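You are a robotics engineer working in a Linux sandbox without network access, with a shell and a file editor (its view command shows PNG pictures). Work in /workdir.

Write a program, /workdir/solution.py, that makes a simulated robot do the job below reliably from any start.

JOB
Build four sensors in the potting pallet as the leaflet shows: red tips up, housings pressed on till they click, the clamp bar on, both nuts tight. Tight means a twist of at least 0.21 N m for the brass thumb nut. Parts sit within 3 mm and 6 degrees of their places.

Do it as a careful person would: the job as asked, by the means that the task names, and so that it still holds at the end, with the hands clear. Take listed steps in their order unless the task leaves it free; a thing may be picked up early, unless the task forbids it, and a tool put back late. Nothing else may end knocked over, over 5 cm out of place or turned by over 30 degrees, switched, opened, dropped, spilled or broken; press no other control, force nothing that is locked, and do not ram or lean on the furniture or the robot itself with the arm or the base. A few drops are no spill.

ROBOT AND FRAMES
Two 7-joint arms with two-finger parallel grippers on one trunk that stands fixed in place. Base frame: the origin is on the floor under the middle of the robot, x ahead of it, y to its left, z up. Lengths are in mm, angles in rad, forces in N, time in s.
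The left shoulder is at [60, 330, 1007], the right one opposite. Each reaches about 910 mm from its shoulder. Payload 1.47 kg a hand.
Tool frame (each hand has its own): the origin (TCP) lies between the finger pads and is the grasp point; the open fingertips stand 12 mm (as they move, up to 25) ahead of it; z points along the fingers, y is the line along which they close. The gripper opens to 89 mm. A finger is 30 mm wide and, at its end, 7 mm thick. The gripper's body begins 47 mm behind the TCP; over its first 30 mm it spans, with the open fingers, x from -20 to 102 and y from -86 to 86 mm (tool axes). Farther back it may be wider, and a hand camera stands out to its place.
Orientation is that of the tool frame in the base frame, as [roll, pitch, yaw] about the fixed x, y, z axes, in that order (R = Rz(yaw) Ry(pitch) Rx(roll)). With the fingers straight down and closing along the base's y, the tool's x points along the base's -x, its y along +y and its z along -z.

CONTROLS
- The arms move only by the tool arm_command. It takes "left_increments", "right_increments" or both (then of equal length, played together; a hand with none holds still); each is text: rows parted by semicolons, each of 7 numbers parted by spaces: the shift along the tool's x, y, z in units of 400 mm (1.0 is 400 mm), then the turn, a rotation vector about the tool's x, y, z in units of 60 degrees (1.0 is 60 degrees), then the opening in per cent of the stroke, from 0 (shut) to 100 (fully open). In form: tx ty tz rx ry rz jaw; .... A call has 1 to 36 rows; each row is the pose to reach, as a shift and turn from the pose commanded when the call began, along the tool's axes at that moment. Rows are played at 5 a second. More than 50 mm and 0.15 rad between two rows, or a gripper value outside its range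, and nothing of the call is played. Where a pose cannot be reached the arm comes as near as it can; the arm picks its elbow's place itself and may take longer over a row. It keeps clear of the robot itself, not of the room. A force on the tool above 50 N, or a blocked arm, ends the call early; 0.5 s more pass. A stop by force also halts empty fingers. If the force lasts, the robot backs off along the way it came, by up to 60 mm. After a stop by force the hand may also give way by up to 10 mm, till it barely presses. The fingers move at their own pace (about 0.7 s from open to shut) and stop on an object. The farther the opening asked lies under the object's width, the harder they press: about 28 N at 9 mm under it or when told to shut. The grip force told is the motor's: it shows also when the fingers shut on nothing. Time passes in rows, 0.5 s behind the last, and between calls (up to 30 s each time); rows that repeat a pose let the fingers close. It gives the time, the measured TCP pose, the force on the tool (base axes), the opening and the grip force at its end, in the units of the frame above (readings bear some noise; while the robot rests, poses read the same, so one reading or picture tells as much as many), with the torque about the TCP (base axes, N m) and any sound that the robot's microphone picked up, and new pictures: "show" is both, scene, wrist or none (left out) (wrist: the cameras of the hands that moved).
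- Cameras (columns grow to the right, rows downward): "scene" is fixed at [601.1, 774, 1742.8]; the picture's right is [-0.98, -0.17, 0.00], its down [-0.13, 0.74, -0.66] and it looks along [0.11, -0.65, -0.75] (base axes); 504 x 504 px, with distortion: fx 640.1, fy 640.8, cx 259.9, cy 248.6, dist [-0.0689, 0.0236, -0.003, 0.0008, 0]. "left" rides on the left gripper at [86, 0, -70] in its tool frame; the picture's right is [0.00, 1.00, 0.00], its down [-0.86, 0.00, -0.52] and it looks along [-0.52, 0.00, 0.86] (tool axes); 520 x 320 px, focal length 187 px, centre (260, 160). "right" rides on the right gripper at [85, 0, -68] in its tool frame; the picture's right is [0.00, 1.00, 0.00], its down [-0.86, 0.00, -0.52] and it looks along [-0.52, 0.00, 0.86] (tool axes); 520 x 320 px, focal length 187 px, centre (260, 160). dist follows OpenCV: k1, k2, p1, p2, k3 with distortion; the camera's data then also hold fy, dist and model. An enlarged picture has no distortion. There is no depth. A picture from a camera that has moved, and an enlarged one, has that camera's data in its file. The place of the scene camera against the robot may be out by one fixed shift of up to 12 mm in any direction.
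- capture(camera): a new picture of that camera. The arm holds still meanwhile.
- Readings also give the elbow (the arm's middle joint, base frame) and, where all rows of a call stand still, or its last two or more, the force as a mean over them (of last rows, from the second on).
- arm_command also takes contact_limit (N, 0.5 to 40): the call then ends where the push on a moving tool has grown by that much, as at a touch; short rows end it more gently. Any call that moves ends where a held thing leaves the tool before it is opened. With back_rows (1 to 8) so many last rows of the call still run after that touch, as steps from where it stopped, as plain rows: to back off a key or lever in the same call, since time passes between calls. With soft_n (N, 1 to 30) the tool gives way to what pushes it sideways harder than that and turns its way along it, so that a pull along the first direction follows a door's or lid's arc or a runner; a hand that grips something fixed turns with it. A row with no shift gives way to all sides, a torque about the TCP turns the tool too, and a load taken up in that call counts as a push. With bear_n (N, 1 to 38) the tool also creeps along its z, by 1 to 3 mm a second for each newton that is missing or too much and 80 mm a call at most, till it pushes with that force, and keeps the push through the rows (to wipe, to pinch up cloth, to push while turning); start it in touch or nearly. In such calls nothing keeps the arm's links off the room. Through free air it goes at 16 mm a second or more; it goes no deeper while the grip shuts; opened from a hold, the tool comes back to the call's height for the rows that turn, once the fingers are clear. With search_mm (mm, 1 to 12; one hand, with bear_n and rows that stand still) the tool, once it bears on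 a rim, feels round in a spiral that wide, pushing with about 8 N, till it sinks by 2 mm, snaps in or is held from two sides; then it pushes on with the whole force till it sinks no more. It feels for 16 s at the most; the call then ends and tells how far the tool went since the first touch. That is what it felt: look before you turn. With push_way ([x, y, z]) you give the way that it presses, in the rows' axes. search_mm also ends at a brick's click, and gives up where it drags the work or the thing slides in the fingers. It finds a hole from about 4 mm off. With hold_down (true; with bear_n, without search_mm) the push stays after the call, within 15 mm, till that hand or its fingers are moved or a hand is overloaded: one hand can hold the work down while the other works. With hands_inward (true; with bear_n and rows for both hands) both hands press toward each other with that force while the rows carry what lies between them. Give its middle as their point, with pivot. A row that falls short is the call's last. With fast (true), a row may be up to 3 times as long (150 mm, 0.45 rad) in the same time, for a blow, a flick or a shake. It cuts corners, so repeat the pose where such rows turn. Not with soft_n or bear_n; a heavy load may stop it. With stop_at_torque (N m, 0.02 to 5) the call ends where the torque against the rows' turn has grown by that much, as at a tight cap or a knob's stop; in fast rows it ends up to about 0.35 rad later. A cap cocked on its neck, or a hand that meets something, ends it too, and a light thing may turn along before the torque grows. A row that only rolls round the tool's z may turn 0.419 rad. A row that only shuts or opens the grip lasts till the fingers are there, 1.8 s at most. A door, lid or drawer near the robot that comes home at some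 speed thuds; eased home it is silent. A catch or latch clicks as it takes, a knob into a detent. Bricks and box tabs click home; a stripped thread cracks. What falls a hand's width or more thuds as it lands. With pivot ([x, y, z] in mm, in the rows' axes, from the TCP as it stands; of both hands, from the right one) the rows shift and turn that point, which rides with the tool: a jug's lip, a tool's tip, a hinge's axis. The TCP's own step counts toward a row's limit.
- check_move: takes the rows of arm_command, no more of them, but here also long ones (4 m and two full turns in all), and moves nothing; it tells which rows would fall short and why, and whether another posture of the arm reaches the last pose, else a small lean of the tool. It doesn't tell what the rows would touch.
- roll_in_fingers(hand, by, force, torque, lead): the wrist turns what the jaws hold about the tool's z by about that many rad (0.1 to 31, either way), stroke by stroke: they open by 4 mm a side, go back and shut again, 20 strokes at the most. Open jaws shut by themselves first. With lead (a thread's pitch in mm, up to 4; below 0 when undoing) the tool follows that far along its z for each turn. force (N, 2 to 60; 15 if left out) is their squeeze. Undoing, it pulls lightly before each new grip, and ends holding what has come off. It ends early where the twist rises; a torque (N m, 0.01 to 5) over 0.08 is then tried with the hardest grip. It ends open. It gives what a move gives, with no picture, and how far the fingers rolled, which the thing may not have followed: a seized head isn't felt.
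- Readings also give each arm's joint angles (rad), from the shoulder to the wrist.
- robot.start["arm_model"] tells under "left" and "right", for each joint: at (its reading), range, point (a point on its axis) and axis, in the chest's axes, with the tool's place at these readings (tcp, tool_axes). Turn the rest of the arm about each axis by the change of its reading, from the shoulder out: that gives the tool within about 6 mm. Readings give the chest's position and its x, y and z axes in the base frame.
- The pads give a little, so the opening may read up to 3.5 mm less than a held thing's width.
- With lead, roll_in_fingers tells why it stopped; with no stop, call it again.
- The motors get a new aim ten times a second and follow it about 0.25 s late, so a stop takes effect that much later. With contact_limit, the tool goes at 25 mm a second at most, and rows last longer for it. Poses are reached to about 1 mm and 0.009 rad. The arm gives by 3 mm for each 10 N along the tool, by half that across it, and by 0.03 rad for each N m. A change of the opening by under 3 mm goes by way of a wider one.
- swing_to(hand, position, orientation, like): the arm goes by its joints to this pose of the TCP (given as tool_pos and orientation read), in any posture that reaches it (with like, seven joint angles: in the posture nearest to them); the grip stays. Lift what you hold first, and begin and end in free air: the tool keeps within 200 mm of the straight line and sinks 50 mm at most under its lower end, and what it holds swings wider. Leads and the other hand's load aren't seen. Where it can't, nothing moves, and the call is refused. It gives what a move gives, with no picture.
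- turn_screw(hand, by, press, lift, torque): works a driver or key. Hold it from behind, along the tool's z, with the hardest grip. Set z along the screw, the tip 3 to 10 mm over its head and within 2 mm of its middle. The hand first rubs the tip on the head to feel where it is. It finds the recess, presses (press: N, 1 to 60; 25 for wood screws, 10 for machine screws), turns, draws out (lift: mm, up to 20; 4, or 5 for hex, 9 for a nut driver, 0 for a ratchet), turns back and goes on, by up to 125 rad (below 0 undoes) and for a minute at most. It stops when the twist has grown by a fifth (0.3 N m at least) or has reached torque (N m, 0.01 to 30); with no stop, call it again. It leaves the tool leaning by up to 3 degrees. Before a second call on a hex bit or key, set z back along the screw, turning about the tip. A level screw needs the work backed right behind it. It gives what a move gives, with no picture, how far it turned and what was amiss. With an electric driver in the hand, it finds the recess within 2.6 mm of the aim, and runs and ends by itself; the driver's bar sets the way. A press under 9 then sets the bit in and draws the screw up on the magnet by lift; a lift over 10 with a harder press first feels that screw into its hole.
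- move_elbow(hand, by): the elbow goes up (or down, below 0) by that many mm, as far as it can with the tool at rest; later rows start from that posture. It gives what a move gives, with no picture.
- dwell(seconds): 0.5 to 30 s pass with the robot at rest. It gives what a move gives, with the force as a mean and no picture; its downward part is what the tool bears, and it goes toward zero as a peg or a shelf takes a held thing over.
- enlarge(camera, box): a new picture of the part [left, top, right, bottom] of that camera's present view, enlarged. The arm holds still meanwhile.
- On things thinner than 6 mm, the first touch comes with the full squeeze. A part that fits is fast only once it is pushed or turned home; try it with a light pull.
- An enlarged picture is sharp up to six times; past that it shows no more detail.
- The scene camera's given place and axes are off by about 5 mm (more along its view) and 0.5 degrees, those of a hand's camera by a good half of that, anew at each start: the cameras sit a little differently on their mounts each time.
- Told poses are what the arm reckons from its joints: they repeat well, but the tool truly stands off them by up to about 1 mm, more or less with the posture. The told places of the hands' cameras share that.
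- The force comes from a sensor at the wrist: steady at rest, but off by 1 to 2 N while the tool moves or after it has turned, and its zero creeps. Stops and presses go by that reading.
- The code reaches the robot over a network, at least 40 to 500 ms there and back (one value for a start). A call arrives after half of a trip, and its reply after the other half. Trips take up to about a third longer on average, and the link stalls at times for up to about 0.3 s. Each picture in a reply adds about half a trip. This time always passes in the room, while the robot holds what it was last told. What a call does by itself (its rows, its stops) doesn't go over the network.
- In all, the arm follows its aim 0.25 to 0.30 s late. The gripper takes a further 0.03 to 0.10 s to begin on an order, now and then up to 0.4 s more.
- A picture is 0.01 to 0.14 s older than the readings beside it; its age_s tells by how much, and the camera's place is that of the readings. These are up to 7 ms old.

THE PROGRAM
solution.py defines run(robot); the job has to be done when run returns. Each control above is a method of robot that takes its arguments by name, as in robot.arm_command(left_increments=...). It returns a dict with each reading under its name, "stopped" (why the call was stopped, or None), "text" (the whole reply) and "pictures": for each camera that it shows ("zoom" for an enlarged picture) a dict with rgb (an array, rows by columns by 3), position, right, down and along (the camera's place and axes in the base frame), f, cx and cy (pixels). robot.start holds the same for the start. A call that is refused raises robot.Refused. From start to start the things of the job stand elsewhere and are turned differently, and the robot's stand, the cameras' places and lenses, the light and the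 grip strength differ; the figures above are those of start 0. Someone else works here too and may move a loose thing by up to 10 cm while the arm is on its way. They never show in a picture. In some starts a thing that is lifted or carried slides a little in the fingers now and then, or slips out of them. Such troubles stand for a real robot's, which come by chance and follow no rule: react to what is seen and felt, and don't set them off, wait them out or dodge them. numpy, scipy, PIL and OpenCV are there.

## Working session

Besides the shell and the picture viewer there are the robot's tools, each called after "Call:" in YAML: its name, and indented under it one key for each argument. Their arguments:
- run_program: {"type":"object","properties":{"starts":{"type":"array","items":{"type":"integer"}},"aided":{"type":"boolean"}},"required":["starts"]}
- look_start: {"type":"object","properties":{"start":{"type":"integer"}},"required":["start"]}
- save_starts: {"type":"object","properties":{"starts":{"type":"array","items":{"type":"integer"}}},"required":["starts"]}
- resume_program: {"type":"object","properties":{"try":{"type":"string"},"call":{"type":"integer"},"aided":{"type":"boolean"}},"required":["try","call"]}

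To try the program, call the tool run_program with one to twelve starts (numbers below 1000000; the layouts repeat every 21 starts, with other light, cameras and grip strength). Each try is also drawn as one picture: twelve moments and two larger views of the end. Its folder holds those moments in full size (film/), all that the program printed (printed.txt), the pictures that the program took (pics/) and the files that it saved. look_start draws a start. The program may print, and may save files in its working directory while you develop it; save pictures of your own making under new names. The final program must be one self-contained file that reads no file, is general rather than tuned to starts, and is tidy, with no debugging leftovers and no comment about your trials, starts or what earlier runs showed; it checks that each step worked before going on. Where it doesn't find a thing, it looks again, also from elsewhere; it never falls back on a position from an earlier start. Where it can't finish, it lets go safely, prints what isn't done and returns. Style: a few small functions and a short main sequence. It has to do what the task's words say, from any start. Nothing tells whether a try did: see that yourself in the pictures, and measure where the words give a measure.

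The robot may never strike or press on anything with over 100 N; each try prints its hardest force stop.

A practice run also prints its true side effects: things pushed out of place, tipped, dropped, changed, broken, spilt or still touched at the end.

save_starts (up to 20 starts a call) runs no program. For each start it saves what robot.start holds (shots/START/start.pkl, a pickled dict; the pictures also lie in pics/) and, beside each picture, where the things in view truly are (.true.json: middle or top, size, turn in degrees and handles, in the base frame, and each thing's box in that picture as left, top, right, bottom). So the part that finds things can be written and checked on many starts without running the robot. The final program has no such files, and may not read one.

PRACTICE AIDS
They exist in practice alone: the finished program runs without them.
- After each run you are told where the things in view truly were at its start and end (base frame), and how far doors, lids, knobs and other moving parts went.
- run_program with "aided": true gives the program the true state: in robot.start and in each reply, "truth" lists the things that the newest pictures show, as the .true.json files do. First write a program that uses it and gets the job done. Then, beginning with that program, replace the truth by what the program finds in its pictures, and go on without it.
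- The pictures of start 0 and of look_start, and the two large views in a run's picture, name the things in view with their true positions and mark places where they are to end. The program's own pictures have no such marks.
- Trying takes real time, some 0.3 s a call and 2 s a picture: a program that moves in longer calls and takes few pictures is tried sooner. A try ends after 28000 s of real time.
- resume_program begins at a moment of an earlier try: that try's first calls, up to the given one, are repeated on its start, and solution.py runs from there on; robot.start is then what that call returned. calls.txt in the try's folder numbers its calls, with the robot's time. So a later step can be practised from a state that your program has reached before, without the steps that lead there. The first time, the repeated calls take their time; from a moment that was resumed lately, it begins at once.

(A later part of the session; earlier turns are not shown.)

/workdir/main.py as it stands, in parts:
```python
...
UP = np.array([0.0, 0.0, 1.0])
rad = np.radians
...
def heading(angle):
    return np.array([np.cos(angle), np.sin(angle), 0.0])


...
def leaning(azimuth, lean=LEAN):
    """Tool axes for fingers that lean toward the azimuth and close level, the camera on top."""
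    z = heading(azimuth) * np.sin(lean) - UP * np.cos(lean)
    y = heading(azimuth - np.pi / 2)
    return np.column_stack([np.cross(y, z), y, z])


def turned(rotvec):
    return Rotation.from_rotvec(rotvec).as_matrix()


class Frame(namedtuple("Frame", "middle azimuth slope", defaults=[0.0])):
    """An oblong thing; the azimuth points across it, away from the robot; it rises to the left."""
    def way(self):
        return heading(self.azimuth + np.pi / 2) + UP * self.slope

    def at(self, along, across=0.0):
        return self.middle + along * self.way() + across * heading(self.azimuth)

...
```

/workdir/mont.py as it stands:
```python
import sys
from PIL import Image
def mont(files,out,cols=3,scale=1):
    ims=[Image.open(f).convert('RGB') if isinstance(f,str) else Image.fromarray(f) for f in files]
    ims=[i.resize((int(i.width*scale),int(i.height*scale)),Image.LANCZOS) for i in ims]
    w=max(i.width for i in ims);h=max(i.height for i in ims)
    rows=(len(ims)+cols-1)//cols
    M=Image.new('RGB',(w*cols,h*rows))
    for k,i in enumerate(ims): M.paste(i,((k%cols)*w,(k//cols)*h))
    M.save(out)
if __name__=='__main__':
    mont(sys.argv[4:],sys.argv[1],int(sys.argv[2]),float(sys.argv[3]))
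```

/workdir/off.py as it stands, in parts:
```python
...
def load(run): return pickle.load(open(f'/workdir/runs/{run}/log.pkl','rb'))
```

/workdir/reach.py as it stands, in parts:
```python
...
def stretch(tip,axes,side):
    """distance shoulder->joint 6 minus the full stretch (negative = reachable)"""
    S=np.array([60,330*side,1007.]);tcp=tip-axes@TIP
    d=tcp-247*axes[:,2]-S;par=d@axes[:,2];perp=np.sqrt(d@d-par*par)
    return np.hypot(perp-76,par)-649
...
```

```bash
cd /workdir && sed -n 860,1307p main.py
```

```text
    _, part, colour, guess, expected = item
    hand = station.hand_for(guess)
    hand.travel(level(guess, CLEAR), leaning(hand.bearing(guess)))
    hand.set_jaw(89)
    view = hand.look(guess, 4)
    score, top = find_top(view, part, colour, guess, 18, [guess[2]])
    item = Loose(score, part, colour, top)
    if score < 0.33:
        options = [option._replace(score=option.score * (1 + 0.35 * option.way[2]) + 0.03 * (option.way @ expected))
                   for option in fallen_parts([view], part, colour, guess, 18, 0.6)]
        item = max([item, *options], key=lambda option: option.score)
    note("examine", part.name, guess, expected, "->", item.score, item.top, item.way, "standing", score)
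    if item.score < 0.25 or station.is_built_in(item.top):
        return None, None
    if part is NUT and item.way[2] > 0 and hub_is_up(hand, item.top):
        item = item._replace(way=-UP)
    clutter = find_clutter([view], item.top)
    way = (clutter - item.top) * [1, 1, 0]
    along = np.clip(way @ item.way, -max(part.height - part.width, 0) / 2, max(part.height - part.width, 0) / 2)
    return item, clutter[np.linalg.norm(way - along[:, None] * item.way, axis=1) > part.width / 2 + 8]


def find_fallen(station, part, colour):
    """A fallen part of a kind in the areas that were looked at, or None."""
    standing = [item._replace(score=9) for item in station.parts if item.score > 0.8]
    found = [item._replace(score=item.score * 0.6 ** (station.missed(item.top) + 2 * station.is_on_pallet(item.top)))
             for area, views in station.views.items() for item in fallen_parts(views, part, colour, area, 200, 2.0)]
    for item in apart(standing + found, 16)[len(standing):][:6]:
        note("fallen?", item.score, item.top, item.way)
        item, _ = examine(station, item._replace(way=0 * UP))
        if item:
            return item
    return None


def find_loose(station, part, colour):
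    """The likeliest loose part of a kind; one that stands, if there is one."""
    for areas in (AREAS, AREAS + FAR_AREAS):
        for area in sorted(areas, key=lambda area: abs(area[1] - part.home)):
            survey(station, area)
            ranked = [(item.score - 0.15 * station.missed(item.top), index)
                      for index, item in enumerate(station.parts) if (item.part, item.colour) == (part, colour)]
            if ranked and max(ranked)[0] > 0.55:
                return station.parts.pop(max(ranked)[1])
        item = find_fallen(station, part, colour)
        if item:
            return item
        station.forget()
    raise Trouble(f"no loose {colour} {part.name} was found")


def lift(hand, part):
    """Shuts the fingers on a part and lifts it; tells whether the hand has it."""
    jaw = hand.jaw
    hand.set_jaw(0)
    note("gripped", hand.opening, hand.tip, hand.force, hand.squeeze)
    if hand.holds(part):
        hand.source = hand.aim, hand.aim_axes
        hand.move(hand.aim + UP * 24, step=6)
    else:
        hand.set_jaw(jaw)
    hand.rise()
    return hand.jaw == 0 and hand.holds(part)


# use: a grip serves to "tip" a part a quarter turn toward upright, to "carry" it, or only to "drag" it.
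Grip = namedtuple("Grip", "merit hand tip axes jaw use")


def low_grips(station, item, clutter):
    """The ways to take a fallen part."""
    part, obstacles = item.part, np.vstack([station.obstacles(item), clutter])
    azimuths = np.arctan2(item.way[1], item.way[0]) + rad(np.arange(0, 360, 10))
    for hand, azimuth, lean in product(station.hands, azimuths, (STEEP, rad(35))):
        askew = abs(heading(azimuth + np.pi / 2) @ item.way)
        use = "drag" if askew > 0.1 else "tip" if lean == STEEP and heading(azimuth) @ item.way < 0.5 else "carry"
        ahead = max(16 - (part.width if item.way[2] else part.height) / 2, 0) * (use == "tip")
        tip, axes = level(item.top - heading(azimuth) * ahead, BENCH + 1), leaning(azimuth, lean)
        jaw = askew * part.height + np.sqrt(abs(1 - askew ** 2)) * part.width + 9
        swerve = np.arccos(np.cos(azimuth - hand.bearing(tip)))
        if swerve < rad(100) and tip[1] * hand.side > -180 and hand.reaches(tip, axes):
            crowding = np.sqrt(np.maximum(2 - gaps_to(obstacles, tip, axes, jaw), 0).sum())
            merit = {"tip": 12, "carry": 6, "drag": 0}[use] - 3 * crowding - 3 * swerve + tip[1] * hand.side / 100
            yield Grip(merit, hand, tip, axes, jaw, use)


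def drag(hand, obstacles):
    """Draws what lies between the fingers a little way along the bench, into the open; gives that way."""
    start, jaw = hand.aim, hand.jaw
    hand.set_jaw(0)
    hand.move(max(rim(start, 35), key=lambda goal: min(np.linalg.norm(obstacles - goal, axis=1).min(), 50)
                  - 0.1 * np.linalg.norm(goal[:2] - FRONT)), step=4, contact_limit=5)
    note("dragged", hand.aim - start, hand.opening)
    hand.set_jaw(jaw)
    hand.rise()
    return level(hand.aim - start, 0)


def free_spot(station, hand, item, lean):
    """A pose before the pallet in which a part can be set down, with room to take it again from either side."""
    obstacles = np.vstack([find_clutter(station.views[FRONT], FRONT), station.obstacles(item)])
    options = []
    for x, y in product(range(575, 660, 15), range(-20, 150, 15)):
        tip = np.array([x, y * hand.side, BENCH + 1.0])
        azimuth = hand.bearing(tip) - rad(62) * hand.side
        if all(hand.reaches(tip + UP * z, leaning(azimuth, lean)) for z in (0, 140)):
            distances = np.linalg.norm((obstacles - tip)[:, :2], axis=1)
            poses = [(tip + UP * 17, leaning(azimuth, STEEP - np.pi / 2))]
            poses += [(tip, leaning(way, STEEP)) for way in (azimuth, azimuth + np.pi)]
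            room = sum(min(clearance(*pose, 36, obstacles[distances < 160]), 15) for pose in poses)
            options.append((room + min(distances.min(), 50), tip, azimuth))
    note("spot", *max(options, key=lambda option: option[0]))
    return max(options, key=lambda option: option[0])[1:]


def set_down(station, item, grip):
    """Carries a fallen part to a free spot and sets it down, tipped if the grip allows; gives it as it should lie."""
    hand, part, lean = grip.hand, item.part, np.arccos(-grip.axes[2, 2])
    goal_lean = lean - np.pi / 2 * (grip.use == "tip")
    spot, azimuth = free_spot(station, hand, item, goal_lean)
    hand.travel(level(spot, CLEAR), leaning(hand.bearing(spot), lean))
    hand.face(leaning(azimuth, goal_lean))
    hand.move(level(spot, BENCH + 50), step=15, contact_limit=8)
    hand.move(spot - UP * 4, step=2, contact_limit=4)
    note("set down", hand.tip - spot, hand.force, hand.opening, hand.joints)
    hand.release()
    spin = leaning(azimuth, goal_lean) @ grip.axes.T
    held = level(item.top, BENCH + (part.height if item.way[2] else part.width) / 2) - grip.tip
    return item._replace(top=level(spot + spin @ held, BENCH + part.height), way=np.round(spin @ item.way, 3))


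def turn_over(station, item, clutter, failed):
    """Takes a fallen part one step nearer to standing; gives it as it should then lie."""
    survey(station, FRONT)
    here = [old.axes for old in failed if np.linalg.norm(old.tip[:2] - item.top[:2]) < 15]
    grip = max(low_grips(station, item, clutter), default=None,
               key=lambda grip: grip.merit - 10 * sum(abs(grip.axes - axes).max() < 0.25 for axes in here))
    if not grip:
        raise Trouble(f"a fallen {item.part.name} lies out of reach")
    note("grip", grip.merit, grip.hand.name, grip.tip, np.degrees(Rotation.from_matrix(grip.axes).as_euler("xyz")), grip.use)
    hand = station.only(grip.hand)
    hand.travel(level(grip.tip, CLEAR), grip.axes)
    hand.jaw = grip.jaw
    hand.move(level(grip.tip, BENCH + 70), step=15, contact_limit=8)
    hand.move(grip.tip - UP * 4, step=3, contact_limit=4)
    note("touched", hand.tip - grip.tip, hand.force, hand.joints)
    hand.move(level(hand.aim, hand.tip[2] + 1))
    if grip.use != "drag" and lift(hand, item.part):
        return set_down(station, item, grip)
    failed.append(grip)
    if grip.use == "drag":
        return item._replace(top=item.top + drag(hand, np.vstack([station.obstacles(item), clutter])))
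    return item


def stand_up(station, item):
    """Turns a find over till it stands; gives it, or None, and the clutter round it."""
    failed = []
    for _ in range(12):
        item, clutter = examine(station, item)
        if not item or item.way[2] > 0:
            return item, clutter
        item = turn_over(station, item, clutter, failed)
    return None, None


def clearest_azimuth(hand, part, top, obstacles):
    tip, bearing = top - UP * part.depth, hand.bearing(top)

    def merit(azimuth):
        room = clearance(tip, leaning(azimuth), part.width + PLAY, obstacles)
        return min(room, 5) - 4 * abs(azimuth - bearing) - 50 * (not hand.reaches(tip, leaning(azimuth)))

    return max(bearing + rad(np.arange(-50, 51, 5)), key=merit)


def pick(hand, part, colour, guess, obstacles):
    """Takes a standing part after a close look at it; tells whether the hand has it."""
    azimuth = clearest_azimuth(hand, part, guess, obstacles)
    hand.travel(level(guess, CLEAR), leaning(azimuth))
    hand.jaw = part.width + 22
    hand.move(level(guess, max(guess[2] + 35, CLEAR - 40)), contact_limit=8)
    score, top = find_top(hand.look(guess, 5), part, colour, guess, 14, [guess[2]])
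    note("pick", part.name, colour, score, top, top - guess, np.degrees(azimuth - hand.bearing(guess)))
    if score > 0.25:
        hand.jaw = part.width + PLAY
        hand.move(level(top, hand.aim[2]))
        hand.move(top - UP * part.depth, step=5, contact_limit=6)
        if hand.tip[2] < top[2] - 0.5 * part.depth:
            return lift(hand, part)
    hand.rise()
    return False


def fetch(station, part, colour, hand=None):
    """Finds a loose part, stands it up if need be, and takes it; gives the hand that holds it."""
    for _ in range(6):
        item = found = find_loose(station, part, colour)
        clutter = np.empty((0, 3))
        if part is NUT or abs(found.top[2] - part.height - part.tray) > 1 or station.is_on_pallet(found.top):
            item, clutter = stand_up(station, found)
        if item:
            taker = station.only(hand) if hand else station.hand_for(item.top)
            if pick(taker, part, colour, item.top, np.vstack([station.obstacles(item), clutter])):
                return taker
        note("MISSED")
        station.misses.append(found.top)
        station.forget()
    raise Trouble(f"a {colour} {part.name} could not be picked up")


def put_back(hand):
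    """Sets what the hand holds down where it came from."""
    if hand.jaw == 0 and hand.opening > 5:
        tip, axes = hand.source
        hand.travel(level(tip, CLEAR), axes)
        hand.move(tip - UP, step=4, contact_limit=4)
        hand.release()


def hover(station, hand, part, colour, along, azimuth):
    """Centres the held part over a place on the pallet; gives how far its top is over the tip, or None."""
    station.track_pallet(hand, along, azimuth)
    place, height = station.pallet.at(along), part.entry + part.height - part.depth + 14
    hand.move(level(place, CLEAR))
    hand.move(level(place, height), step=15)
    if not hand.holds(part):
        return None
    top = hand.tip + UP * part.depth
    score, seen = find_top(hand.look(top, 5), part, colour, top, 12, top[2] + np.arange(-12, 9.1))
    note("in hand", part.name, score, seen - top, hand.opening)
    if score < 0.25:
        return None
    hand.move(level(place - (seen - top), height))
    return seen[2] - hand.tip[2]


def click(hand):
    """Presses a housing on, harder by degrees, till it is heard to snap."""
    for _ in range(4):
        if not hand.snapped:
            hand.move(hand.aim - UP * 3, step=1.5)
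            note("harder", hand.tip[2], hand.force, hand.snapped)
    return hand.snapped


def lower(hand, part, depth):
    """Lowers the held part till it bears, stirring where it catches on a rim; tells whether it is home."""
    height, hand.snapped = part.seat + part.height - depth, False
    for radius in (0, 2.0, 2.5):
        if radius:
            note("JAM", hand.tip[2] - height)
            hand.move(level(hand.aim, hand.tip[2]), step=5)
            stir([hand], 4, radius, 24)
        hand.move(level(hand.aim, height - 10), step=2, contact_limit=6)
        note("lowered", hand.tip[2] - height, hand.force, hand.snapped)
        if not hand.holds(part):
            break
        if hand.tip[2] < height + 2.3 and (part is not HOUSING or click(hand)):
            return True
    return hand.snapped


def insert(station, hand, part, colour, along):
    """Sets the held part into its nest and lets go; tells whether it went home."""
    top = level(station.pallet.at(along), part.seat + part.height)
    azimuth = clearest_azimuth(hand, part, top, station.uprights(along))
    for swerve in rad([0, 4, -4]):
        depth = hover(station, hand, part, colour, along, azimuth + swerve)
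        if depth is None:
            break
        if lower(hand, part, depth):
            hand.release()
            return True
        hand.move(level(hand.aim, part.entry + part.height), step=4)
        hand.rise()
    put_back(hand)
    return False


def stands_at(station, hand, part, colour, along):
    """Whether a part's top shows at its place on the pallet, seen from above or else aslant."""
    for back in (0, 50):
        top = level(station.pallet.at(along), part.seat + part.height)
        if back:
            station.track_pallet(hand, along)
            hand.move(level(station.pallet.at(along) - heading(hand.bearing(top)) * back, CLEAR))
        score, seen = find_top(hand.look(top, 5), part, colour, top, 4, [top[2]])
        note("seen", part.name, score, seen - top)
        if score > 0.25:
            return True
    return False


def build_in(station, part, along):
    colour = {FOOT: "grey", CORE: "red"}.get(part) or station.colours[along]
    hand = None
    for _ in range(4):
        top = level(station.pallet.at(along), part.seat + part.height)
        if not (hand and pick(hand, part, colour, top, station.uprights(along))):  # it may have slipped into its nest
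            hand = fetch(station, part, colour)
        if insert(station, hand, part, colour, along) and stands_at(station, hand, part, colour, along):
            station.built.append((part, along))
            return
        note("AGAIN")
        station.forget()
    raise Trouble(f"the {part.name} did not go in")


# ---------------------------------------------------------------- the nuts

def turn(hand, stud, angle, **options):
    """Sets the jaw, then turns the hand about a stud, following its thread."""
    count = int(abs(angle) / 0.145) + 1
    angles = angle * np.array([*np.arange(count + 1) / count, 1.0])
    return play({hand: [(stud + turned(UP * a) @ (hand.aim - stud) + UP * a * PITCH / (2 * np.pi),
                         turned(UP * a) @ hand.aim_axes) for a in angles]}, **options)


def twist(hand, stud):
    """The torque about the stud that opposes tightening, in N m."""
    return (hand.torque + np.cross((hand.tcp - stud) / 1000, hand.force))[2]


def start_nut(station, hand, along):
    """Sets a nut on a stud and gives it its first turn."""
    for _ in range(4):
        fetch(station, NUT, "brass", hand)
        for swerve in rad([25, 35, 15]):
            stud = station.pallet.at(along)
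            depth = hover(station, hand, NUT, "brass", along, hand.bearing(stud) + swerve)
            if depth is None:
                break
            if lower(hand, NUT, depth):
                hand.move(hand.aim - UP * 2)
                turn(hand, station.pallet.at(along), -rad(65))
                hand.release()
                return
            hand.rise()
        put_back(hand)
        station.forget()
    raise Trouble("a nut did not go onto its stud")


def reach_nut(station, hand, along):
    """Puts the open fingers round a nut, as upright as the arm's reach allows; gives the room to turn."""
    station.track_pallet(hand, along)
    stud = level(station.pallet.at(along), BAR_ON + 2)
    for lean, half in rad([(20, 60), (25, 50), (32, 40), (45, 30)]):
        poses = [(stud - heading(azimuth) * 4.7 / np.tan(lean), leaning(azimuth, lean))
                 for azimuth in hand.bearing(stud) + np.array([half, -half])]
        if all(hand.reaches(tip + UP * 10, axes) for tip, axes in poses):
            hand.jaw = NUT.width + 10
            hand.move(level(poses[0][0], CLEAR - 20), poses[0][1])
            if hand.move(poses[0][0], step=5, contact_limit=8):
                return 2 * half
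    raise Trouble("the fingers could not get round a nut")


def run_down(hand, stud, stroke):
    """Turns a nut down stroke by stroke; tells whether it came to bear."""
    start = hand.aim, hand.aim_axes
    for _ in range(int(8 * 2 * np.pi / stroke)):
        hand.jaw = 0
        free = turn(hand, stud, -stroke, stop_at_torque=0.18)
        note("stroke", free, hand.opening, hand.tip - hand.aim, hand.force, twist(hand, stud))
        held, hand.jaw = hand.holds(NUT), NUT.width + 10
        turn(hand, stud, Rotation.from_matrix(start[1] @ hand.aim_axes.T).as_rotvec()[2])
        if not (free and held):
            hand.move(*start)
            return held
    return False


def wring(hand, stud):
    """Turns a nut on in small steps till it is tight; gives the greatest twist that it bore at rest."""
    turn(hand, stud, -rad(20))
    zero, twists = twist(hand, stud), [0.0]
    hand.set_jaw(0)
    while len(twists) < 26 and max(twists) < TIGHT + 0.08:
        turn(hand, stud, -rad(1.5))
        twists.append(twist(hand, stud) - zero)
    note("wring", zero, np.array(twists), hand.opening, hand.squeeze)
    hand.set_jaw(NUT.width + 10)
    return max(twists)


def fit_nut(station, along):
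    hand = station.hand_for([0, along])
    for _ in range(3):
        start_nut(station, hand, along)
        if stands_at(station, hand, NUT, "brass", along):
            stroke = reach_nut(station, hand, along)
            run_down(hand, station.pallet.at(along), stroke)
            hand.rise()
            return
        station.forget()
    raise Trouble("a nut did not stay on its stud")


def tighten_nut(station, along):
    hand, best = station.hand_for([0, along]), 0.0
    for _ in range(4):
        stroke = reach_nut(station, hand, along)
        if run_down(hand, station.pallet.at(along), stroke):
            best = max(best, wring(hand, station.pallet.at(along)))
        hand.rise()
        if best > TIGHT + 0.06:
            break
    print(f"nut tightened to {best:.2f} N m")
    if best < TIGHT:
        raise Trouble(f"a nut bore only {best:.2f} N m")


# ---------------------------------------------------------------- the job

def set_up(station):
    for hand in station.hands:
        hand.swing(PARK * [1, hand.side, 1], leaning(0.0, rad(30)))
    for hand in station.hands:
        station.pallet = calibrate(hand)
    for hand in station.hands:
        if len(station.colours) < len(NESTS):
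            station.see_pallet(hand.look_from(station.pallet.middle, station.pallet.azimuth, rad(30), 270, 2.2))
            hand.park()
    if len(station.colours) < len(NESTS):
        raise Trouble("the colours of the nests could not be read")


def run(robot):
    station = Station(robot)
    steps = [("finding the pallet", set_up)]
    steps += [(f"{part.name} {NESTS.index(along) + 1}", build_in, part, along)
              for part in (FOOT, CORE, COIL, HOUSING) for along in sorted(NESTS, reverse=part.home < 0)]
    steps += [("clamp bar", fit_bar)]
    steps += [(f"{verb} nut {number}", step, along) for verb, step in (("fitting", fit_nut), ("tightening", tighten_nut))
              for number, along in enumerate(STUDS, 1)]
    try:
        while steps:
            note("STEP", steps[0][0])
            steps[0][1](station, *steps[0][2:])
            steps.pop(0)
        print("Done.")
    except (Trouble, robot.Refused) as trouble:
        print(f"Stopped: {trouble}. Not done: {', '.join(step[0] for step in steps)}.")
    for hand in station.hands:
        put_back(hand)
        hand.park()
```

```bash
cd /workdir && cat dev.py dev.sh rv.py ov.py reach.py; grep -n "calibrated" runs/034_*/log.txt
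```

```text
# ---- development overlay
import pickle as _pk, sys as _sys, traceback as _tb, re as _re
np.set_printoptions(precision=2, suppress=True, linewidth=250, legacy="1.25")
_CALLS = []
_LOG, _VIEWS, _ST = [], [], {"clock": 0, "calls": 0}
def note(*words):
    _LOG.append(f"[{_ST['calls']} t{_ST['clock']:.0f} v{len(_VIEWS)-1}] " + " ".join(f"{w:.2f}" if isinstance(w, (float, np.floating)) else str(w) for w in words))
_look = Hand.look
def _logged_look(self, point, zoom):
    v = _look(self, point, zoom)
    p = {k: v.picture[k] for k in ("f", "cx", "cy")}
    p["png"] = cv2.imencode(".png", v.picture["rgb"], [cv2.IMWRITE_PNG_COMPRESSION, 1])[1].tobytes()
    _VIEWS.append(dict(pic=p, tcp=v.tcp, axes=v.axes, mount=self.mount.copy(), hand=self.name, point=np.array(point), by=_sys._getframe(1).f_code.co_name, opening=self.opening, truth=_ST.get("truth")))
    return v
Hand.look = _logged_look
class _Spy:
    def __init__(self, robot): self._r = robot; self.start = robot.start; self.Refused = robot.Refused
    def __getattr__(self, name):
        f = getattr(self._r, name)
        def g(**kw):
            r = f(**kw); _ST["truth"] = r.get("truth"); _ST["calls"] += 1; _ST["clock"] = r.get("clock", _ST["clock"])
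            if name != "enlarge":
                _CALLS.append(dict(n=_ST["calls"], name=name, by=[_sys._getframe(k).f_code.co_name for k in (2, 3)], **{k: r.get(k) for k in r if k.startswith(("left_", "right_", "clock"))}))
                for l in r["text"].split("\n"):
                    if not _re.match(r"(clock|chest|(left|right)(_| joints allow))", l) and "changed by as much" not in l and l.strip(): note("  >>", name, l[:330])
            return r
        return g
_run = run
def run(robot):
    try:
        (globals().get("trial") or _run)(_Spy(robot))
    except Exception:
        _LOG.append(_tb.format_exc()); print(_LOG[-1][-400:])
    open("log.txt", "w").write("\n".join(_LOG) + "\n")
    _pk.dump(_CALLS, open("calls.pkl", "wb"))
    _pk.dump(_VIEWS, open("views.pkl", "wb"))
def resumed(robot, mounts=None):
    robot.start["pictures"] = {n: dict(f=187.3, cx=260.0, cy=160.0) for n in ("left", "right")}
    st = Station(robot)
    for h, m in zip(st.hands, mounts or ()): h.mount = np.array(m); h.jaw = h.opening
    return st
def revived(robot, run):
    """Station for a resumed try, from the figures in its log."""
    st = resumed(robot, run["mounts"]); st.pallet = Frame(np.array([*run["pallet"][:2], DECK]), rad(run["pallet"][2]))
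    st.colours = dict(zip(NESTS, ("yellow", "blue", "blue", "yellow")))
    return st
#!/bin/bash
cd /workdir; cat main.py dev.py $1 > solution.py; python3 -m py_compile solution.py
"""python3 rv.py RUN -> prints a RUN dict for dev.revived"""
import sys,re
L=open(f'/workdir/runs/{sys.argv[1]}/log.txt').read()
m=[[float(x) for x in re.findall(r'-?\d+\.\d*',l.split('] [')[1])[:6]] for l in L.split('\n') if 'calibrated' in l]
p=[l for l in L.split('\n') if '] pallet ' in l][-1]; n=[float(x) for x in re.findall(r'-?\d+\.\d*',p.split('pallet')[1])]
print('RUN =',dict(mounts=m,pallet=[n[0],n[1],n[3]]))
import pickle,numpy as np,cv2,glob,sys
from mont import mont
import main
from main import *
np.set_printoptions(precision=2,suppress=True,linewidth=200,legacy='1.25')
def views(run):
    out=[]
    for e in pickle.load(open(f'/workdir/runs/{run}/views.pkl','rb')):
        p=dict(e['pic']);p['rgb']=cv2.imdecode(np.frombuffer(p['png'],np.uint8),1)
        v=View(p,e['tcp'],e['axes'],e['mount']);v.e=e;v.tip=e['tcp']+e['axes']@TIP;out.append(v)
    return out
if __name__=='__main__':
    V=views(sys.argv[1]);mont([V[int(i)].picture['rgb'] for i in sys.argv[4:]],'/tmp/m.png',int(sys.argv[2]),float(sys.argv[3]))
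def profile(v,c,rmax=15):
    r=np.arange(1,rmax,0.1);a=np.linspace(0,2*np.pi,120,endpoint=False)
    P=c+np.stack([r[:,None]*np.cos(a),r[:,None]*np.sin(a),0*r[:,None]*a],-1)
    im=cv2.remap(v.picture['rgb'].astype(np.float32),(v.pixel(P)-.5).astype(np.float32),None,cv2.INTER_LINEAR)
    g=np.linalg.norm(np.gradient(np.log(im+20),axis=0),axis=-1);g=(g/(g+0.05)).mean(1)
    return [(round(r[i],1),round(float(g[i]),2)) for i in range(2,len(r)-2) if g[i]==g[i-2:i+3].max() and g[i]>0.3]
import numpy as np,pickle
from main import *
L=pickle.load(open('/workdir/layouts.pkl','rb'))
def stretch(tip,axes,side):
    """distance shoulder->joint 6 minus the full stretch (negative = reachable)"""
    S=np.array([60,330*side,1007.]);tcp=tip-axes@TIP
    d=tcp-247*axes[:,2]-S;par=d@axes[:,2];perp=np.sqrt(d@d-par*par)
    return np.hypot(perp-76,par)-649
def fr(c,yaw,z): return Frame(np.array([c[0],c[1],z]),rad(yaw+90))
if __name__=='__main__':
  for s,(pc,py,bc,by) in enumerate(L):
    B=fr(bc,by,746);P=fr(pc,py,760)
    o=f'{s:2d} dx{bc[0]-pc[0]:4.0f} dy{bc[1]-pc[1]:5.0f} '
    for side in (1,-1):
        tip=B.at(127*side)
        o+=' | '
        for psi in (0,20,40,55):
            r=[(l) for l in range(10,66) if stretch(tip,leaning(B.azimuth-rad(psi)*side,rad(l)),side)<-2]
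            o+=f' {psi}:{r[0] if r else "--"}'
    print(o)
runs/034_start17/log.txt:2:[34 t53 v5] calibrated left [8, 8, 8, 8, 8] [ 2.77  1.96 -3.81 -0.27 -0.05 -0.28 -0.74 -2.21 -0.17 -0.09] 0.05
runs/034_start17/log.txt:3:[68 t105 v11] calibrated right [8, 8, 8, 8, 8] [ 0.56  2.17 -0.93  0.05  0.63  0.15  1.88 -4.13 -0.17  0.52] 0.06
runs/034_start18/log.txt:2:[34 t55 v5] calibrated left [8, 8, 8, 8, 8] [-2.81  1.64  2.56  0.46  0.13 -0.01 -0.25 -2.09  1.23  0.24] 0.06
runs/034_start18/log.txt:3:[68 t108 v11] calibrated right [8, 8, 8, 8, 8] [ 0.82 -1.32  1.65 -0.24  0.04 -0.13 -0.22  1.26  1.13  0.45] 0.07
runs/034_start20/log.txt:2:[34 t47 v5] calibrated left [8, 8, 8, 8, 8] [ 2.74 -0.97 -6.89 -0.45 -0.4   0.22 -1.63  2.37 -2.12  0.23] 0.06
runs/034_start20/log.txt:3:[68 t93 v11] calibrated right [8, 8, 8, 8, 8] [-3.53 -0.57  4.96  0.14 -0.4   0.09 -1.03  1.29  2.06  0.34] 0.07
runs/034_start33/log.txt:2:[30 t48 v5] calibrated left [8, 8, 8, 8, 8] [ 0.68 -0.46 -2.51  0.45  0.47  1.09 -0.06 -1.67  0.42  0.53] 0.08
runs/034_start33/log.txt:3:[64 t101 v11] calibrated right [8, 8, 8, 8, 8] [-1.4  -0.64  0.67 -0.02 -0.27  0.6  -1.84  1.26  0.63 -1.2 ] 0.10
runs/034_start34/log.txt:2:[34 t50 v5] calibrated left [8, 8, 8, 8, 8] [-0.79  1.25  0.96  0.17 -0.21 -0.31  0.32 -0.82 -1.75 -0.05] 0.05
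runs/034_start34/log.txt:3:[68 t98 v11] calibrated right [8, 8, 8, 8, 8] [ 0.82 -0.18 -0.24  0.61 -0.32  0.25  2.74  1.99 -1.46  0.73] 0.07
runs/034_start35/log.txt:2:[34 t50 v5] calibrated left [8, 8, 8, 8, 8] [ 6.26 -0.32 -3.34 -0.1  -0.15 -0.17  3.53 -1.24 -1.2   0.25] 0.06
runs/034_start35/log.txt:3:[68 t97 v11] calibrated right [8, 8, 8, 8, 8] [-1.25  2.1   2.4   0.36 -0.34 -0.26  1.11 -0.89 -1.43  0.65] 0.09
```

```bash
cd /workdir && grep -n "pallet [0-9]" runs/034_start33/log.txt | cut -c1-140 | head -60; sed -n '/STEP clamp bar/,$p' runs/034_start33/log.txt | cut -c1-220 | head -70
```

```text
4:[70 t113 v12] pallet 8 [732.92  14.25 760.  ] 5.34 0.32
9:[88 t152 v16] pallet 8 [733.61  13.81 760.  ] 5.36 0.32
16:[108 t186 v20] pallet 8 [733.18  12.87 760.  ] 5.26 0.42
25:[131 t228 v24] pallet 8 [732.63  12.9  760.  ] 5.22 0.26
34:[155 t272 v28] pallet 8 [732.19  13.24 760.  ] 5.28 0.10
41:[176 t308 v32] pallet 8 [733.25  13.71 760.  ] 5.28 0.26
48:[196 t343 v36] pallet 7 [732.84  13.41 760.  ] 5.26 0.32
55:[216 t376 v40] pallet 8 [733.08  12.83 760.  ] 5.28 0.43
62:[236 t410 v44] pallet 8 [732.88  13.09 760.  ] 5.30 0.31
72:[266 t471 v50] pallet 7 [730.49  11.49 760.  ] 5.30 0.57
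79:[286 t510 v54] pallet 7 [730.49  11.35 760.  ] 5.32 0.66
86:[307 t547 v58] pallet 4 [730.83  10.73 760.  ] 5.31 0.48
93:[327 t584 v62] pallet 4 [731.42  10.25 760.  ] 5.25 0.56
100:[349 t624 v66] pallet 4 [730.53  11.17 760.  ] 5.27 0.55
108:[371 t663 v70] pallet 4 [730.5   11.07 760.  ] 5.29 0.57
116:[393 t702 v74] pallet 4 [730.82  11.15 760.  ] 5.34 0.46
124:[414 t740 v78] pallet 4 [731.07  11.15 760.  ] 5.30 0.45
130:[429 t767 v81] pallet 4 [733.26  15.05 760.  ] 5.29 0.08
131:[435 t776 v82] pallet 6 [731.82  12.24 760.  ] 5.41 0.54
133:[441 t784 v83] pallet 7 [732.25  14.09 760.  ] 5.30 0.34
134:[447 t794 v84] pallet 6 [731.39  12.15 760.  ] 5.44 0.55
138:[468 t842 v85] pallet 4 [733.3   13.73 760.  ] 5.28 0.17
140:[472 t849 v86] pallet 6 [732.69  15.06 760.  ] 5.41 0.45
141:[478 t859 v87] pallet 6 [731.76  12.31 760.  ] 5.42 0.49
143:[484 t867 v88] pallet 7 [732.49  14.43 760.  ] 5.39 0.28
144:[490 t876 v89] pallet 6 [731.28  12.12 760.  ] 5.47 0.64
148:[511 t924 v90] pallet 4 [733.81  13.65 760.  ] 5.20 0.33
150:[515 t929 v91] pallet 6 [732.87  14.98 760.  ] 5.42 0.37
151:[521 t939 v92] pallet 6 [731.75  12.06 760.  ] 5.40 0.59
153:[527 t948 v93] pallet 7 [732.3   14.55 760.  ] 5.35 0.27
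154:[533 t958 v94] pallet 6 [731.26  12.21 760.  ] 5.53 0.61
158:[554 t1008 v95] pallet 4 [733.72  13.7  760.  ] 5.32 0.22
160:[558 t1014 v96] pallet 6 [733.03  15.01 760.  ] 5.31 0.53
161:[564 t1025 v97] pallet 6 [731.39  12.15 760.  ] 5.43 0.57
163:[570 t1035 v98] pallet 7 [732.21  14.53 760.  ] 5.31 0.31
164:[576 t1043 v99] pallet 6 [731.25  11.85 760.  ] 5.54 0.50
168:[597 t1090 v100] pallet 4 [734.    13.78 760.  ] 5.28 0.23
[423 t757 v80] STEP clamp bar
[429 t767 v81] pallet 4 [733.26  15.05 760.  ] 5.29 0.08
[435 t776 v82] pallet 6 [731.82  12.24 760.  ] 5.41 0.54
[437 t779 v82] bar 12 [840.05 -58.09 756.34] -0.86 -1.52 2.51
[441 t784 v83] pallet 7 [732.25  14.09 760.  ] 5.30 0.34
[447 t794 v84] pallet 6 [731.39  12.15 760.  ] 5.44 0.55
[449 t798 v84] bar 11 [840.46 -60.43 754.61] -0.96 -1.48 1.36
[449 t798 v84] pinch left 9.60 [839.11  66.61 741.2 ] [180.   -30.    -0.96]
[449 t798 v84] pinch right 60.63 [ 834.91 -185.46  741.72] [-162.81  -28.88   -9.46]
[468 t842 v85] pallet 4 [733.3   13.73 760.  ] 5.28 0.17
[468 t842 v85] bar edge [-6.0, -6.0, -6.0, -6.0]
[472 t849 v86] pallet 6 [732.69  15.06 760.  ] 5.41 0.45
[478 t859 v87] pallet 6 [731.76  12.31 760.  ] 5.42 0.49
[480 t863 v87] bar 12 [839.19 -54.06 755.71] -2.36 -1.45 2.64
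[484 t867 v88] pallet 7 [732.49  14.43 760.  ] 5.39 0.28
[490 t876 v89] pallet 6 [731.28  12.12 760.  ] 5.47 0.64
[492 t879 v89] bar 10 [840.64 -57.   752.15] -3.07 -3.07 1.73
[492 t879 v89] pinch left 15.28 [843.97  70.   741.2 ] [180.   -30.    -3.07]
[492 t879 v89] pinch right 57.65 [ 830.49 -181.74  742.58] [-162.81  -28.88  -11.57]
[511 t924 v90] pallet 4 [733.81  13.65 760.  ] 5.20 0.33
[511 t924 v90] bar edge [-6.0, -6.0, -6.0, -6.0]
[515 t929 v91] pallet 6 [732.87  14.98 760.  ] 5.42 0.37
[521 t939 v92] pallet 6 [731.75  12.06 760.  ] 5.40 0.59
[523 t944 v92] bar 12 [839.02 -49.05 755.8 ] -3.57 -1.57 3.00
[527 t948 v93] pallet 7 [732.3   14.55 760.  ] 5.35 0.27
[533 t958 v94] pallet 6 [731.26  12.21 760.  ] 5.53 0.61
[535 t962 v94] bar 11 [840.01 -51.26 753.55] -3.63 -1.69 1.82
[535 t962 v94] pinch left 17.94 [844.58  75.71 741.2 ] [180.   -30.    -3.63]
[535 t962 v94] pinch right 53.22 [ 828.64 -175.89  741.2 ] [-162.81  -28.88  -12.12]
[554 t1008 v95] pallet 4 [733.72  13.7  760.  ] 5.32 0.22
[554 t1008 v95] bar edge [-6.0, -6.0, -6.0, -6.0]
[558 t1014 v96] pallet 6 [733.03  15.01 760.  ] 5.31 0.53
[564 t1025 v97] pallet 6 [731.39  12.15 760.  ] 5.43 0.57
[566 t1029 v97] bar 12 [839.46 -43.84 756.61] -4.50 -1.36 2.88
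[570 t1035 v98] pallet 7 [732.21  14.53 760.  ] 5.31 0.31
[576 t1043 v99] pallet 6 [731.25  11.85 760.  ] 5.54 0.50
[578 t1047 v99] bar 10 [840.5  -45.96 753.48] -5.46 -3.00 1.93
[578 t1047 v99] pinch left 21.17 [849.14  80.8  741.2 ] [180.   -30.    -5.46]
[578 t1047 v99] pinch right 47.64 [ 825.14 -170.16  743.77] [-162.81  -28.88  -13.96]
[597 t1090 v100] pallet 4 [734.    13.78 760.  ] 5.28 0.23
[597 t1090 v100] bar edge [-6.0, -6.0, -6.0, -6.0]
```

```bash
cd /workdir && python3 reach.py; python3 -c "
import pickle
for s,l in enumerate(pickle.load(open('layouts.pkl','rb'))): print(s,l)"; for r in 17 18 34 35 20; do sed -n '/STEP clamp bar/,/STEP fitting/p' runs/034_start$r/log.txt | cut -c1-200 | grep -v ">>"; done
```

```text
 0 dx 133 dy   40  |  0:36 20:40 40:59 55:-- |  0:30 20:26 40:26 55:28
 1 dx 119 dy  -66  |  0:40 20:39 40:44 55:65 |  0:27 20:27 40:30 55:37
 2 dx 118 dy   44  |  0:23 20:22 40:24 55:29 |  0:32 20:31 40:35 55:45
 3 dx 143 dy  -46  |  0:36 20:34 40:37 55:45 |  0:34 20:34 40:41 55:65
 4 dx  96 dy   -6  |  0:26 20:26 40:28 55:35 |  0:26 20:26 40:28 55:35
 5 dx 103 dy  -34  |  0:29 20:27 40:29 55:34 |  0:27 20:27 40:31 55:41
 6 dx 111 dy   -6  |  0:26 20:26 40:30 55:40 |  0:24 20:23 40:24 55:28
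 7 dx 112 dy    7  |  0:26 20:27 40:33 55:48 |  0:22 20:21 40:21 55:24
 8 dx 131 dy  -22  |  0:32 20:32 40:39 55:59 |  0:24 20:22 40:23 55:27
 9 dx 166 dy  106  |  0:11 20:10 40:10 55:10 |  0:-- 20:-- 40:-- 55:--
10 dx 114 dy   48  |  0:16 20:16 40:17 55:21 |  0:26 20:25 40:27 55:32
11 dx 134 dy  -31  |  0:31 20:29 40:31 55:37 |  0:28 20:29 40:33 55:45
12 dx 107 dy  -71  |  0:29 20:27 40:29 55:35 |  0:20 20:20 40:22 55:27
13 dx 108 dy   12  |  0:26 20:25 40:28 55:35 |  0:31 20:30 40:33 55:42
14 dx 117 dy -110  |  0:38 20:38 40:45 55:-- |  0:10 20:10 40:10 55:10
15 dx 109 dy  -69  |  0:24 20:21 40:21 55:23 |  0:26 20:27 40:34 55:60
16 dx 104 dy   51  |  0:21 20:20 40:21 55:25 |  0:31 20:31 40:35 55:46
17 dx 131 dy   -1  |  0:33 20:34 40:40 55:60 |  0:28 20:26 40:28 55:33
18 dx 136 dy  -94  |  0:38 20:38 40:44 55:-- |  0:18 20:17 40:19 55:22
19 dx 118 dy  -87  |  0:33 20:30 40:32 55:37 |  0:26 20:27 40:32 55:45
0 ([733.0, -1.0, 784.0], -99.0, [866.0, 39.0, 756.0], -103.0)
1 ([753.0, 17.0, 784.0], -88.0, [872.0, -49.0, 756.0], -93.0)
2 ([735.0, -6.0, 784.0], -103.0, [853.0, 38.0, 756.0], -87.0)
3 ([735.0, 17.0, 784.0], -102.0, [878.0, -29.0, 756.0], -87.0)
4 ([754.0, 6.0, 784.0], -85.0, [850.0, 0.0, 756.0], -90.0)
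5 ([752.0, 2.0, 784.0], -92.0, [855.0, -32.0, 756.0], -87.0)
6 ([735.0, 17.0, 784.0], -98.0, [846.0, 11.0, 756.0], -94.0)
7 ([729.0, 18.0, 784.0], -89.0, [841.0, 25.0, 756.0], -98.0)
8 ([723.0, 16.0, 784.0], -76.0, [854.0, -6.0, 756.0], -97.0)
9 ([702.0, -10.0, 784.0], -87.0, [868.0, 96.0, 756.0], -55.0)
10 ([712.0, 19.0, 784.0], -98.0, [826.0, 67.0, 756.0], -89.0)
11 ([727.0, -4.0, 784.0], -101.0, [861.0, -35.0, 756.0], -87.0)
12 ([732.0, 13.0, 784.0], -84.0, [839.0, -58.0, 756.0], -90.0)
13 ([749.0, 13.0, 784.0], -83.0, [857.0, 25.0, 756.0], -89.0)
14 ([707.0, -6.0, 784.0], -96.0, [824.0, -116.0, 756.0], -102.0)
15 ([731.0, 23.0, 784.0], -91.0, [840.0, -46.0, 756.0], -80.0)
16 ([743.0, -16.0, 784.0], -85.0, [847.0, 35.0, 756.0], -85.0)
17 ([734.0, 1.0, 784.0], -95.0, [865.0, 0.0, 756.0], -95.0)
18 ([714.0, 14.0, 784.0], -92.0, [850.0, -80.0, 756.0], -97.0)
19 ([739.0, 21.0, 784.0], -97.0, [857.0, -66.0, 756.0], -86.0)
[445 t785 v83] STEP clamp bar
[451 t795 v84] pallet 7 [734.32   1.01 760.  ] -5.03 0.27
[457 t804 v85] pallet 5 [735.06   1.28 760.  ] -5.20 0.18
[459 t807 v85] bar 12 [865.48  -0.   760.32] -4.40 0.40 0.66
[459 t807 v85] pinch left 31.96 [871.62 125.   744.  ] [162.81 -28.88   4.1 ]
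[459 t807 v85] pinch right 28.34 [ 852.43 -124.47  744.  ] [-162.81  -28.88  -12.9 ]
[467 t829 v85] pushes [2.75 2.62] [0.82 1.4  0.97] [ 0.68 -1.66  1.38]
[468 t830 v85] pushes [4.44 3.64] [0.54 2.6  1.  ] [ 0.66 -3.1   1.46]
[469 t831 v85] pushes [5.61 5.06] [0.96 3.95 0.99] [ 0.86 -4.64  1.45]
[470 t833 v85] pushes [6.66 6.64] [1.35 4.99 0.97] [ 0.74 -5.99  1.54]
[471 t834 v85] pushes [8.26 7.95] [1.56 6.26 1.05] [ 1.12 -7.43  1.63]
[475 t839 v87] pallet 8 [734.46   1.44 760.  ] -5.04 0.39
[475 t839 v87] pallet 8 [735.    1.3 760. ] -5.07 0.21
[475 t839 v87] bar 8 [686.14   6.09 855.38] -5.52 0.43 0.48
[477 t843 v87] above [ 1.33  6.97 -1.3 ] [ 0.6  6.2 -0.5] [ 0.49 -7.07 -1.64] [-0.7 -6.2 -0.6]
[478 t848 v87] stirred [ 1.33  6.57 -0.8 ] [ 0.8  6.3 -0.7] [ 0.29 -7.17 -1.64] [-0.7 -6.4 -0.9]
[480 t848 v89] bar 8 [734.73   0.83 831.68] -5.18 0.09 1.08
[481 t852 v89] down [1.89 6.88 0.58] [0.2 6.9 0.9] [ 0.81 -6.88 -0.56] [-1.4 -7.4  0.8]
[493 t877 v90] pallet 4 [733.9    1.28 760.  ] -5.09 0.07
[493 t877 v90] bar edge [-1.2, -0.8, -0.5, -0.5]
[493 t877 v90] STEP fitting nut 1
[449 t811 v83] STEP clamp bar
[455 t821 v84] pallet 4 [714.77  15.35 760.  ] -1.82 0.14
[461 t831 v85] pallet 4 [715.99  14.76 760.  ] -1.87 0.32
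[463 t835 v85] bar 12 [851.09 -79.8  759.03] -7.08 -0.31 1.12
[463 t835 v85] pinch left 28.48 [864.58  44.59 744.  ] [161.67 -34.59   3.57]
[463 t835 v85] pinch right 88.85 [ 832.22 -203.52  744.  ] [-162.81  -28.88  -15.58]
[471 t856 v85] pushes [4.64 4.2 ] [1.16 3.21 0.96] [ 0.36 -4.61 -0.62]
[472 t857 v85] pushes [6.31 6.33] [2.06 4.55 1.05] [ 0.38 -6.32 -0.63]
[473 t858 v85] pushes [7.39 7.28] [2.05 5.98 1.04] [ 0.49 -7.86 -0.64]
[477 t863 v87] pallet 7 [714.73  15.2  760.  ] -1.69 0.36
[477 t863 v87] pallet 7 [716.02  14.57 760.  ] -1.87 0.22
[477 t863 v87] bar 9 [666.52  18.88 856.68] -1.75 -0.04 0.29
[479 t868 v87] above [ 1.28  6.7  -1.25] [ 0.1  6.4 -0.7] [ 1.08 -7.1  -1.47] [ 0.1 -6.5 -0.4]
[480 t872 v87] stirred [ 0.83  6.86 -0.43] [ 0.3  6.1 -0.8] [ 1.28 -7.   -0.77] [-0.2 -6.1 -0.4]
[482 t872 v89] bar 9 [715.63  14.62 831.89] -1.52 -0.29 0.96
[483 t877 v89] down [1.38 6.66 1.06] [-0.7  7.   2.1] [ 0.94 -7.17 -0.16] [ 0.2 -6.9  0.4]
[495 t903 v90] pallet 4 [714.49  14.92 760.  ] -1.75 0.11
[495 t903 v90] bar edge [-0.8, -0.8, -0.8, -0.8]
[495 t903 v90] STEP fitting nut 1
[437 t761 v80] STEP clamp bar
[443 t771 v81] pallet 8 [748.7   13.24 760.  ] 6.55 0.24
[449 t782 v82] pallet 6 [749.18  13.08 760.  ] 6.72 0.52
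[451 t785 v82] bar 12 [857.59  25.26 760.46] 0.95 0.32 0.78
[451 t785 v82] pinch left 26.64 [852.07 150.29 744.  ] [162.81 -28.88   9.44]
[451 t785 v82] pinch right 12.48 [854.95 -98.79 744.  ] [-152.58  -23.41  -10.7 ]
[459 t804 v82] pushes [2.7  2.59] [0.3  1.43 1.08] [ 0.87 -1.92  1.4 ]
[460 t805 v82] pushes [3.1 4. ] [0.38 2.98 1.17] [ 0.95 -3.08  1.57]
[461 t807 v82] pushes [4.6  5.39] [0.66 4.42 1.15] [ 1.37 -4.38  1.47]
[462 t808 v82] pushes [6.6  6.41] [1.39 5.81 1.23] [ 1.45 -5.73  1.44]
[463 t809 v82] pushes [7.6  7.61] [1.16 7.31 1.23] [ 1.8  -7.07  1.52]
[467 t814 v84] pallet 8 [748.38  12.86 760.  ] 6.70 0.34
[467 t814 v84] pallet 8 [749.24  13.2  760.  ] 6.75 0.23
[467 t814 v84] bar 7 [700.54   7.69 855.24] 6.56 -0.05 0.16
[469 t818 v84] above [-0.28  6.57 -2.64] [-0.9  6.8 -0.6] [ 1.78 -7.01 -0.49] [ 0.5 -7.  -0.5]
[470 t822 v84] stirred [ 0.02  6.47 -2.04] [-0.9  6.8 -0.5] [ 1.6  -7.21 -1.69] [ 1.1 -7.1 -0.7]
[472 t822 v86] bar 7 [748.83  13.09 831.5 ] 7.00 0.21 1.51
[473 t826 v86] down [ 0.5   6.96 -0.33] [-1.1  7.   0.4] [ 1.9  -6.48  0.22] [ 0.5 -7.5  0.9]
[485 t852 v87] pallet 4 [748.71  12.91 760.  ] 6.48 0.19
[485 t852 v87] bar edge [-1.0, -1.0, -1.2, -1.8]
[485 t852 v87] STEP fitting nut 1
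[430 t701 v83] STEP clamp bar
[436 t710 v84] pallet 4 [707.77  -4.92 760.  ] -5.65 0.21
[442 t718 v85] pallet 4 [708.6   -6.19 760.  ] -5.90 0.26
[444 t722 v85] bar 11 [ 825.92 -116.44  755.67] -12.35 -1.42 1.88
[444 t722 v85] pinch left 13.21 [851.84   7.89 741.2 ] [180.   -39.   -12.35]
[444 t722 v85] pinch right 84.01 [ 795.77 -237.91  742.64] [-162.81  -28.88  -20.85]
[452 t740 v85] pushes [8.45 7.19] [ 2.24  6.24 -1.01] [ 0.35 -8.57  0.54]
[456 t745 v87] pallet 8 [707.43  -5.18 760.  ] -5.69 0.21
[456 t745 v87] pallet 7 [708.67  -5.94 760.  ] -5.76 0.25
[456 t745 v87] bar 9 [659.06  -2.14 860.84] -5.35 2.11 0.44
[458 t749 v87] above [ 0.48  7.84 -1.78] [ 1.   7.  -0.4] [ 0.94 -7.46 -1.61] [-0.7 -6.9 -0.6]
[459 t753 v87] stirred [ 0.77  7.29 -1.28] [ 0.7  7.3 -0.3] [ 0.45 -7.97 -1.31] [-1.  -7.4 -0.4]
[461 t753 v89] bar 9 [707.68  -5.82 831.21] -5.26 -0.05 1.54
[462 t757 v89] down [1.63 7.28 0.04] [0.  7.5 2.1] [ 0.36 -7.82 -1.09] [-0.8 -7.1  0.2]
[474 t781 v90] pallet 4 [707.72  -5.48 760.  ] -5.74 0.21
[474 t781 v90] bar edge [-0.8, -0.8, -0.8, -1.0]
[474 t781 v90] STEP fitting nut 1
[418 t658 v80] STEP clamp bar
[423 t664 v81] pallet 4 [722.48   2.42 760.  ] 8.87 0.30
[429 t673 v82] pallet 4 [723.23   1.59 760.  ] 8.68 0.42
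[431 t677 v82] bar 12 [875.2  -61.96 758.32] -13.04 -0.62 1.37
[431 t677 v82] pinch right 47.35 [ 843.61 -183.06  744.  ] [-162.81  -28.88  -21.54]
```

```bash
cd /workdir && cat > r20.py <<'E'
from reach import *
np.set_printoptions(precision=1,suppress=True,linewidth=200)
B=Frame(np.array([874.,-62,760]),rad(-13))
for yaw in (0,-10,-20):
  for roll in (0,10,15,20,25):
    o=f'yaw {yaw} roll {roll}: '
    for lean in (40,44,48,52,56,60,65,70):
        l=rad(lean);r=rad(roll);side=1
        axes=turned(-heading(B.azimuth)*r*side)@leaning(B.azimuth+rad(yaw),l)
        back=min(3/np.tan(l)-3*np.tan(l),11)
        tip=B.at(120)+B.way()*(7/np.cos(r)-8*np.tan(r))-heading(B.azimuth)*back;tip[2]=744
        o+=f' {lean}:'+'/'.join(f'{max(stretch(tip+B.way()*g+UP*z,axes,1) for g in (-6,7)):5.1f}' for z in (0,110))
    print(o)
E
python3 r20.py; ls runs/034_start20 runs/034_start20/film | head -40
```

```text
yaw 0 roll 0:  40: 20.2/ 13.9 44: 12.4/  3.3 48:  6.2/ -5.8 52:  1.8/-13.2 56: -0.7/-18.8 60: -1.3/-22.5 65:  0.5/-24.3 70:  4.7/-22.8
yaw 0 roll 10:  40: 18.5/ 11.4 44: 10.9/  1.1 48:  5.0/ -7.6 52:  1.0/-14.7 56: -1.1/-20.0 60: -1.2/-23.3 65:  1.5/-24.5 70:  7.4/-22.3
yaw 0 roll 15:  40: 18.2/ 10.6 44: 10.6/  0.4 48:  4.9/ -8.3 52:  0.9/-15.2 56: -1.1/-20.3 60: -1.1/-23.5 65:  1.8/-24.5 70:  8.2/-22.0
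yaw 0 roll 20:  40: 18.2/ 10.0 44: 10.7/ -0.1 48:  4.9/ -8.7 52:  1.0/-15.5 56: -1.1/-20.6 60: -1.1/-23.6 65:  1.8/-24.5 70:  8.1/-21.8
yaw 0 roll 25:  40: 18.7/  9.7 44: 11.1/ -0.4 48:  5.2/ -8.9 52:  1.2/-15.7 56: -0.9/-20.7 60: -1.1/-23.7 65:  1.6/-24.4 70:  7.3/-21.6
yaw -10 roll 0:  40: 20.2/ 13.8 44: 12.4/  3.3 48:  6.2/ -5.8 52:  1.8/-13.2 56: -0.7/-18.8 60: -1.3/-22.5 65:  0.5/-24.3 70:  4.7/-22.8
yaw -10 roll 10:  40: 19.5/ 12.1 44: 11.9/  1.9 48:  6.0/ -6.9 52:  1.7/-14.0 56: -0.7/-19.4 60: -1.5/-22.8 65: -0.1/-24.4 70:  2.7/-23.0
yaw -10 roll 15:  40: 19.8/ 11.7 44: 12.2/  1.5 48:  6.3/ -7.1 52:  2.0/-14.2 56: -0.5/-19.4 60: -1.4/-22.8 65: -0.5/-24.5 70:  1.8/-23.1
yaw -10 roll 20:  40: 20.4/ 11.6 44: 12.9/  1.4 48:  6.9/ -7.2 52:  2.5/-14.1 56: -0.2/-19.4 60: -1.3/-22.8 65: -0.9/-24.4 70:  0.9/-23.3
yaw -10 roll 25:  40: 21.6/ 11.9 44: 13.9/  1.8 48:  7.7/ -6.9 52:  3.2/-13.9 56:  0.3/-19.1 60: -1.1/-22.6 65: -1.1/-24.4 70:  0.3/-23.4
yaw -20 roll 0:  40: 24.0/ 18.2 44: 16.1/  7.8 48:  9.7/ -1.2 52:  4.9/ -8.8 56:  1.5/-14.8 60: -0.5/-19.2 65: -1.2/-22.5 70: -0.5/-23.3
yaw -20 roll 10:  40: 24.5/ 17.3 44: 16.8/  7.2 48: 10.6/ -1.6 52:  5.8/ -8.9 56:  2.4/-14.7 60:  0.3/-19.0 65: -0.8/-22.2 70: -0.4/-23.1
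yaw -20 roll 15:  40: 25.4/ 17.5 44: 17.8/  7.4 48: 11.5/ -1.3 52:  6.7/ -8.6 56:  3.2/-14.4 60:  1.0/-18.6 65: -0.3/-21.8 70: -0.1/-22.8
yaw -20 roll 20:  40: 26.9/ 17.9 44: 19.3/  7.9 48: 12.9/ -0.7 52:  7.9/ -8.0 56:  4.3/-13.8 60:  1.9/-18.1 65:  0.5/-21.4 70:  0.6/-22.5
yaw -20 roll 25:  40: 28.8/ 18.6 44: 21.1/  8.7 48: 14.7/  0.1 52:  9.6/ -7.2 56:  5.7/-13.0 60:  3.2/-17.5 65:  1.6/-20.8 70:  1.5/-22.0
runs/034_start20:
calls.pkl
calls.txt
film
film.png
log.txt
pics
printed.txt
solution.py
views.pkl

runs/034_start20/film:
00_0s.png
01_24s.png
02_58s.png
03_82s.png
04_104s.png
05_159s.png
06_201s.png
07_282s.png
08_351s.png
09_439s.png
10_622s.png
11_677s.png
```

```bash
cd /workdir && python3 ov.py 034_start20 2 1.0 81 82; cp /tmp/m.png /tmp/m20.png;  python3 ov.py 034_start33 2 1.0 81 82 83 84
```

```text
(no output)
```

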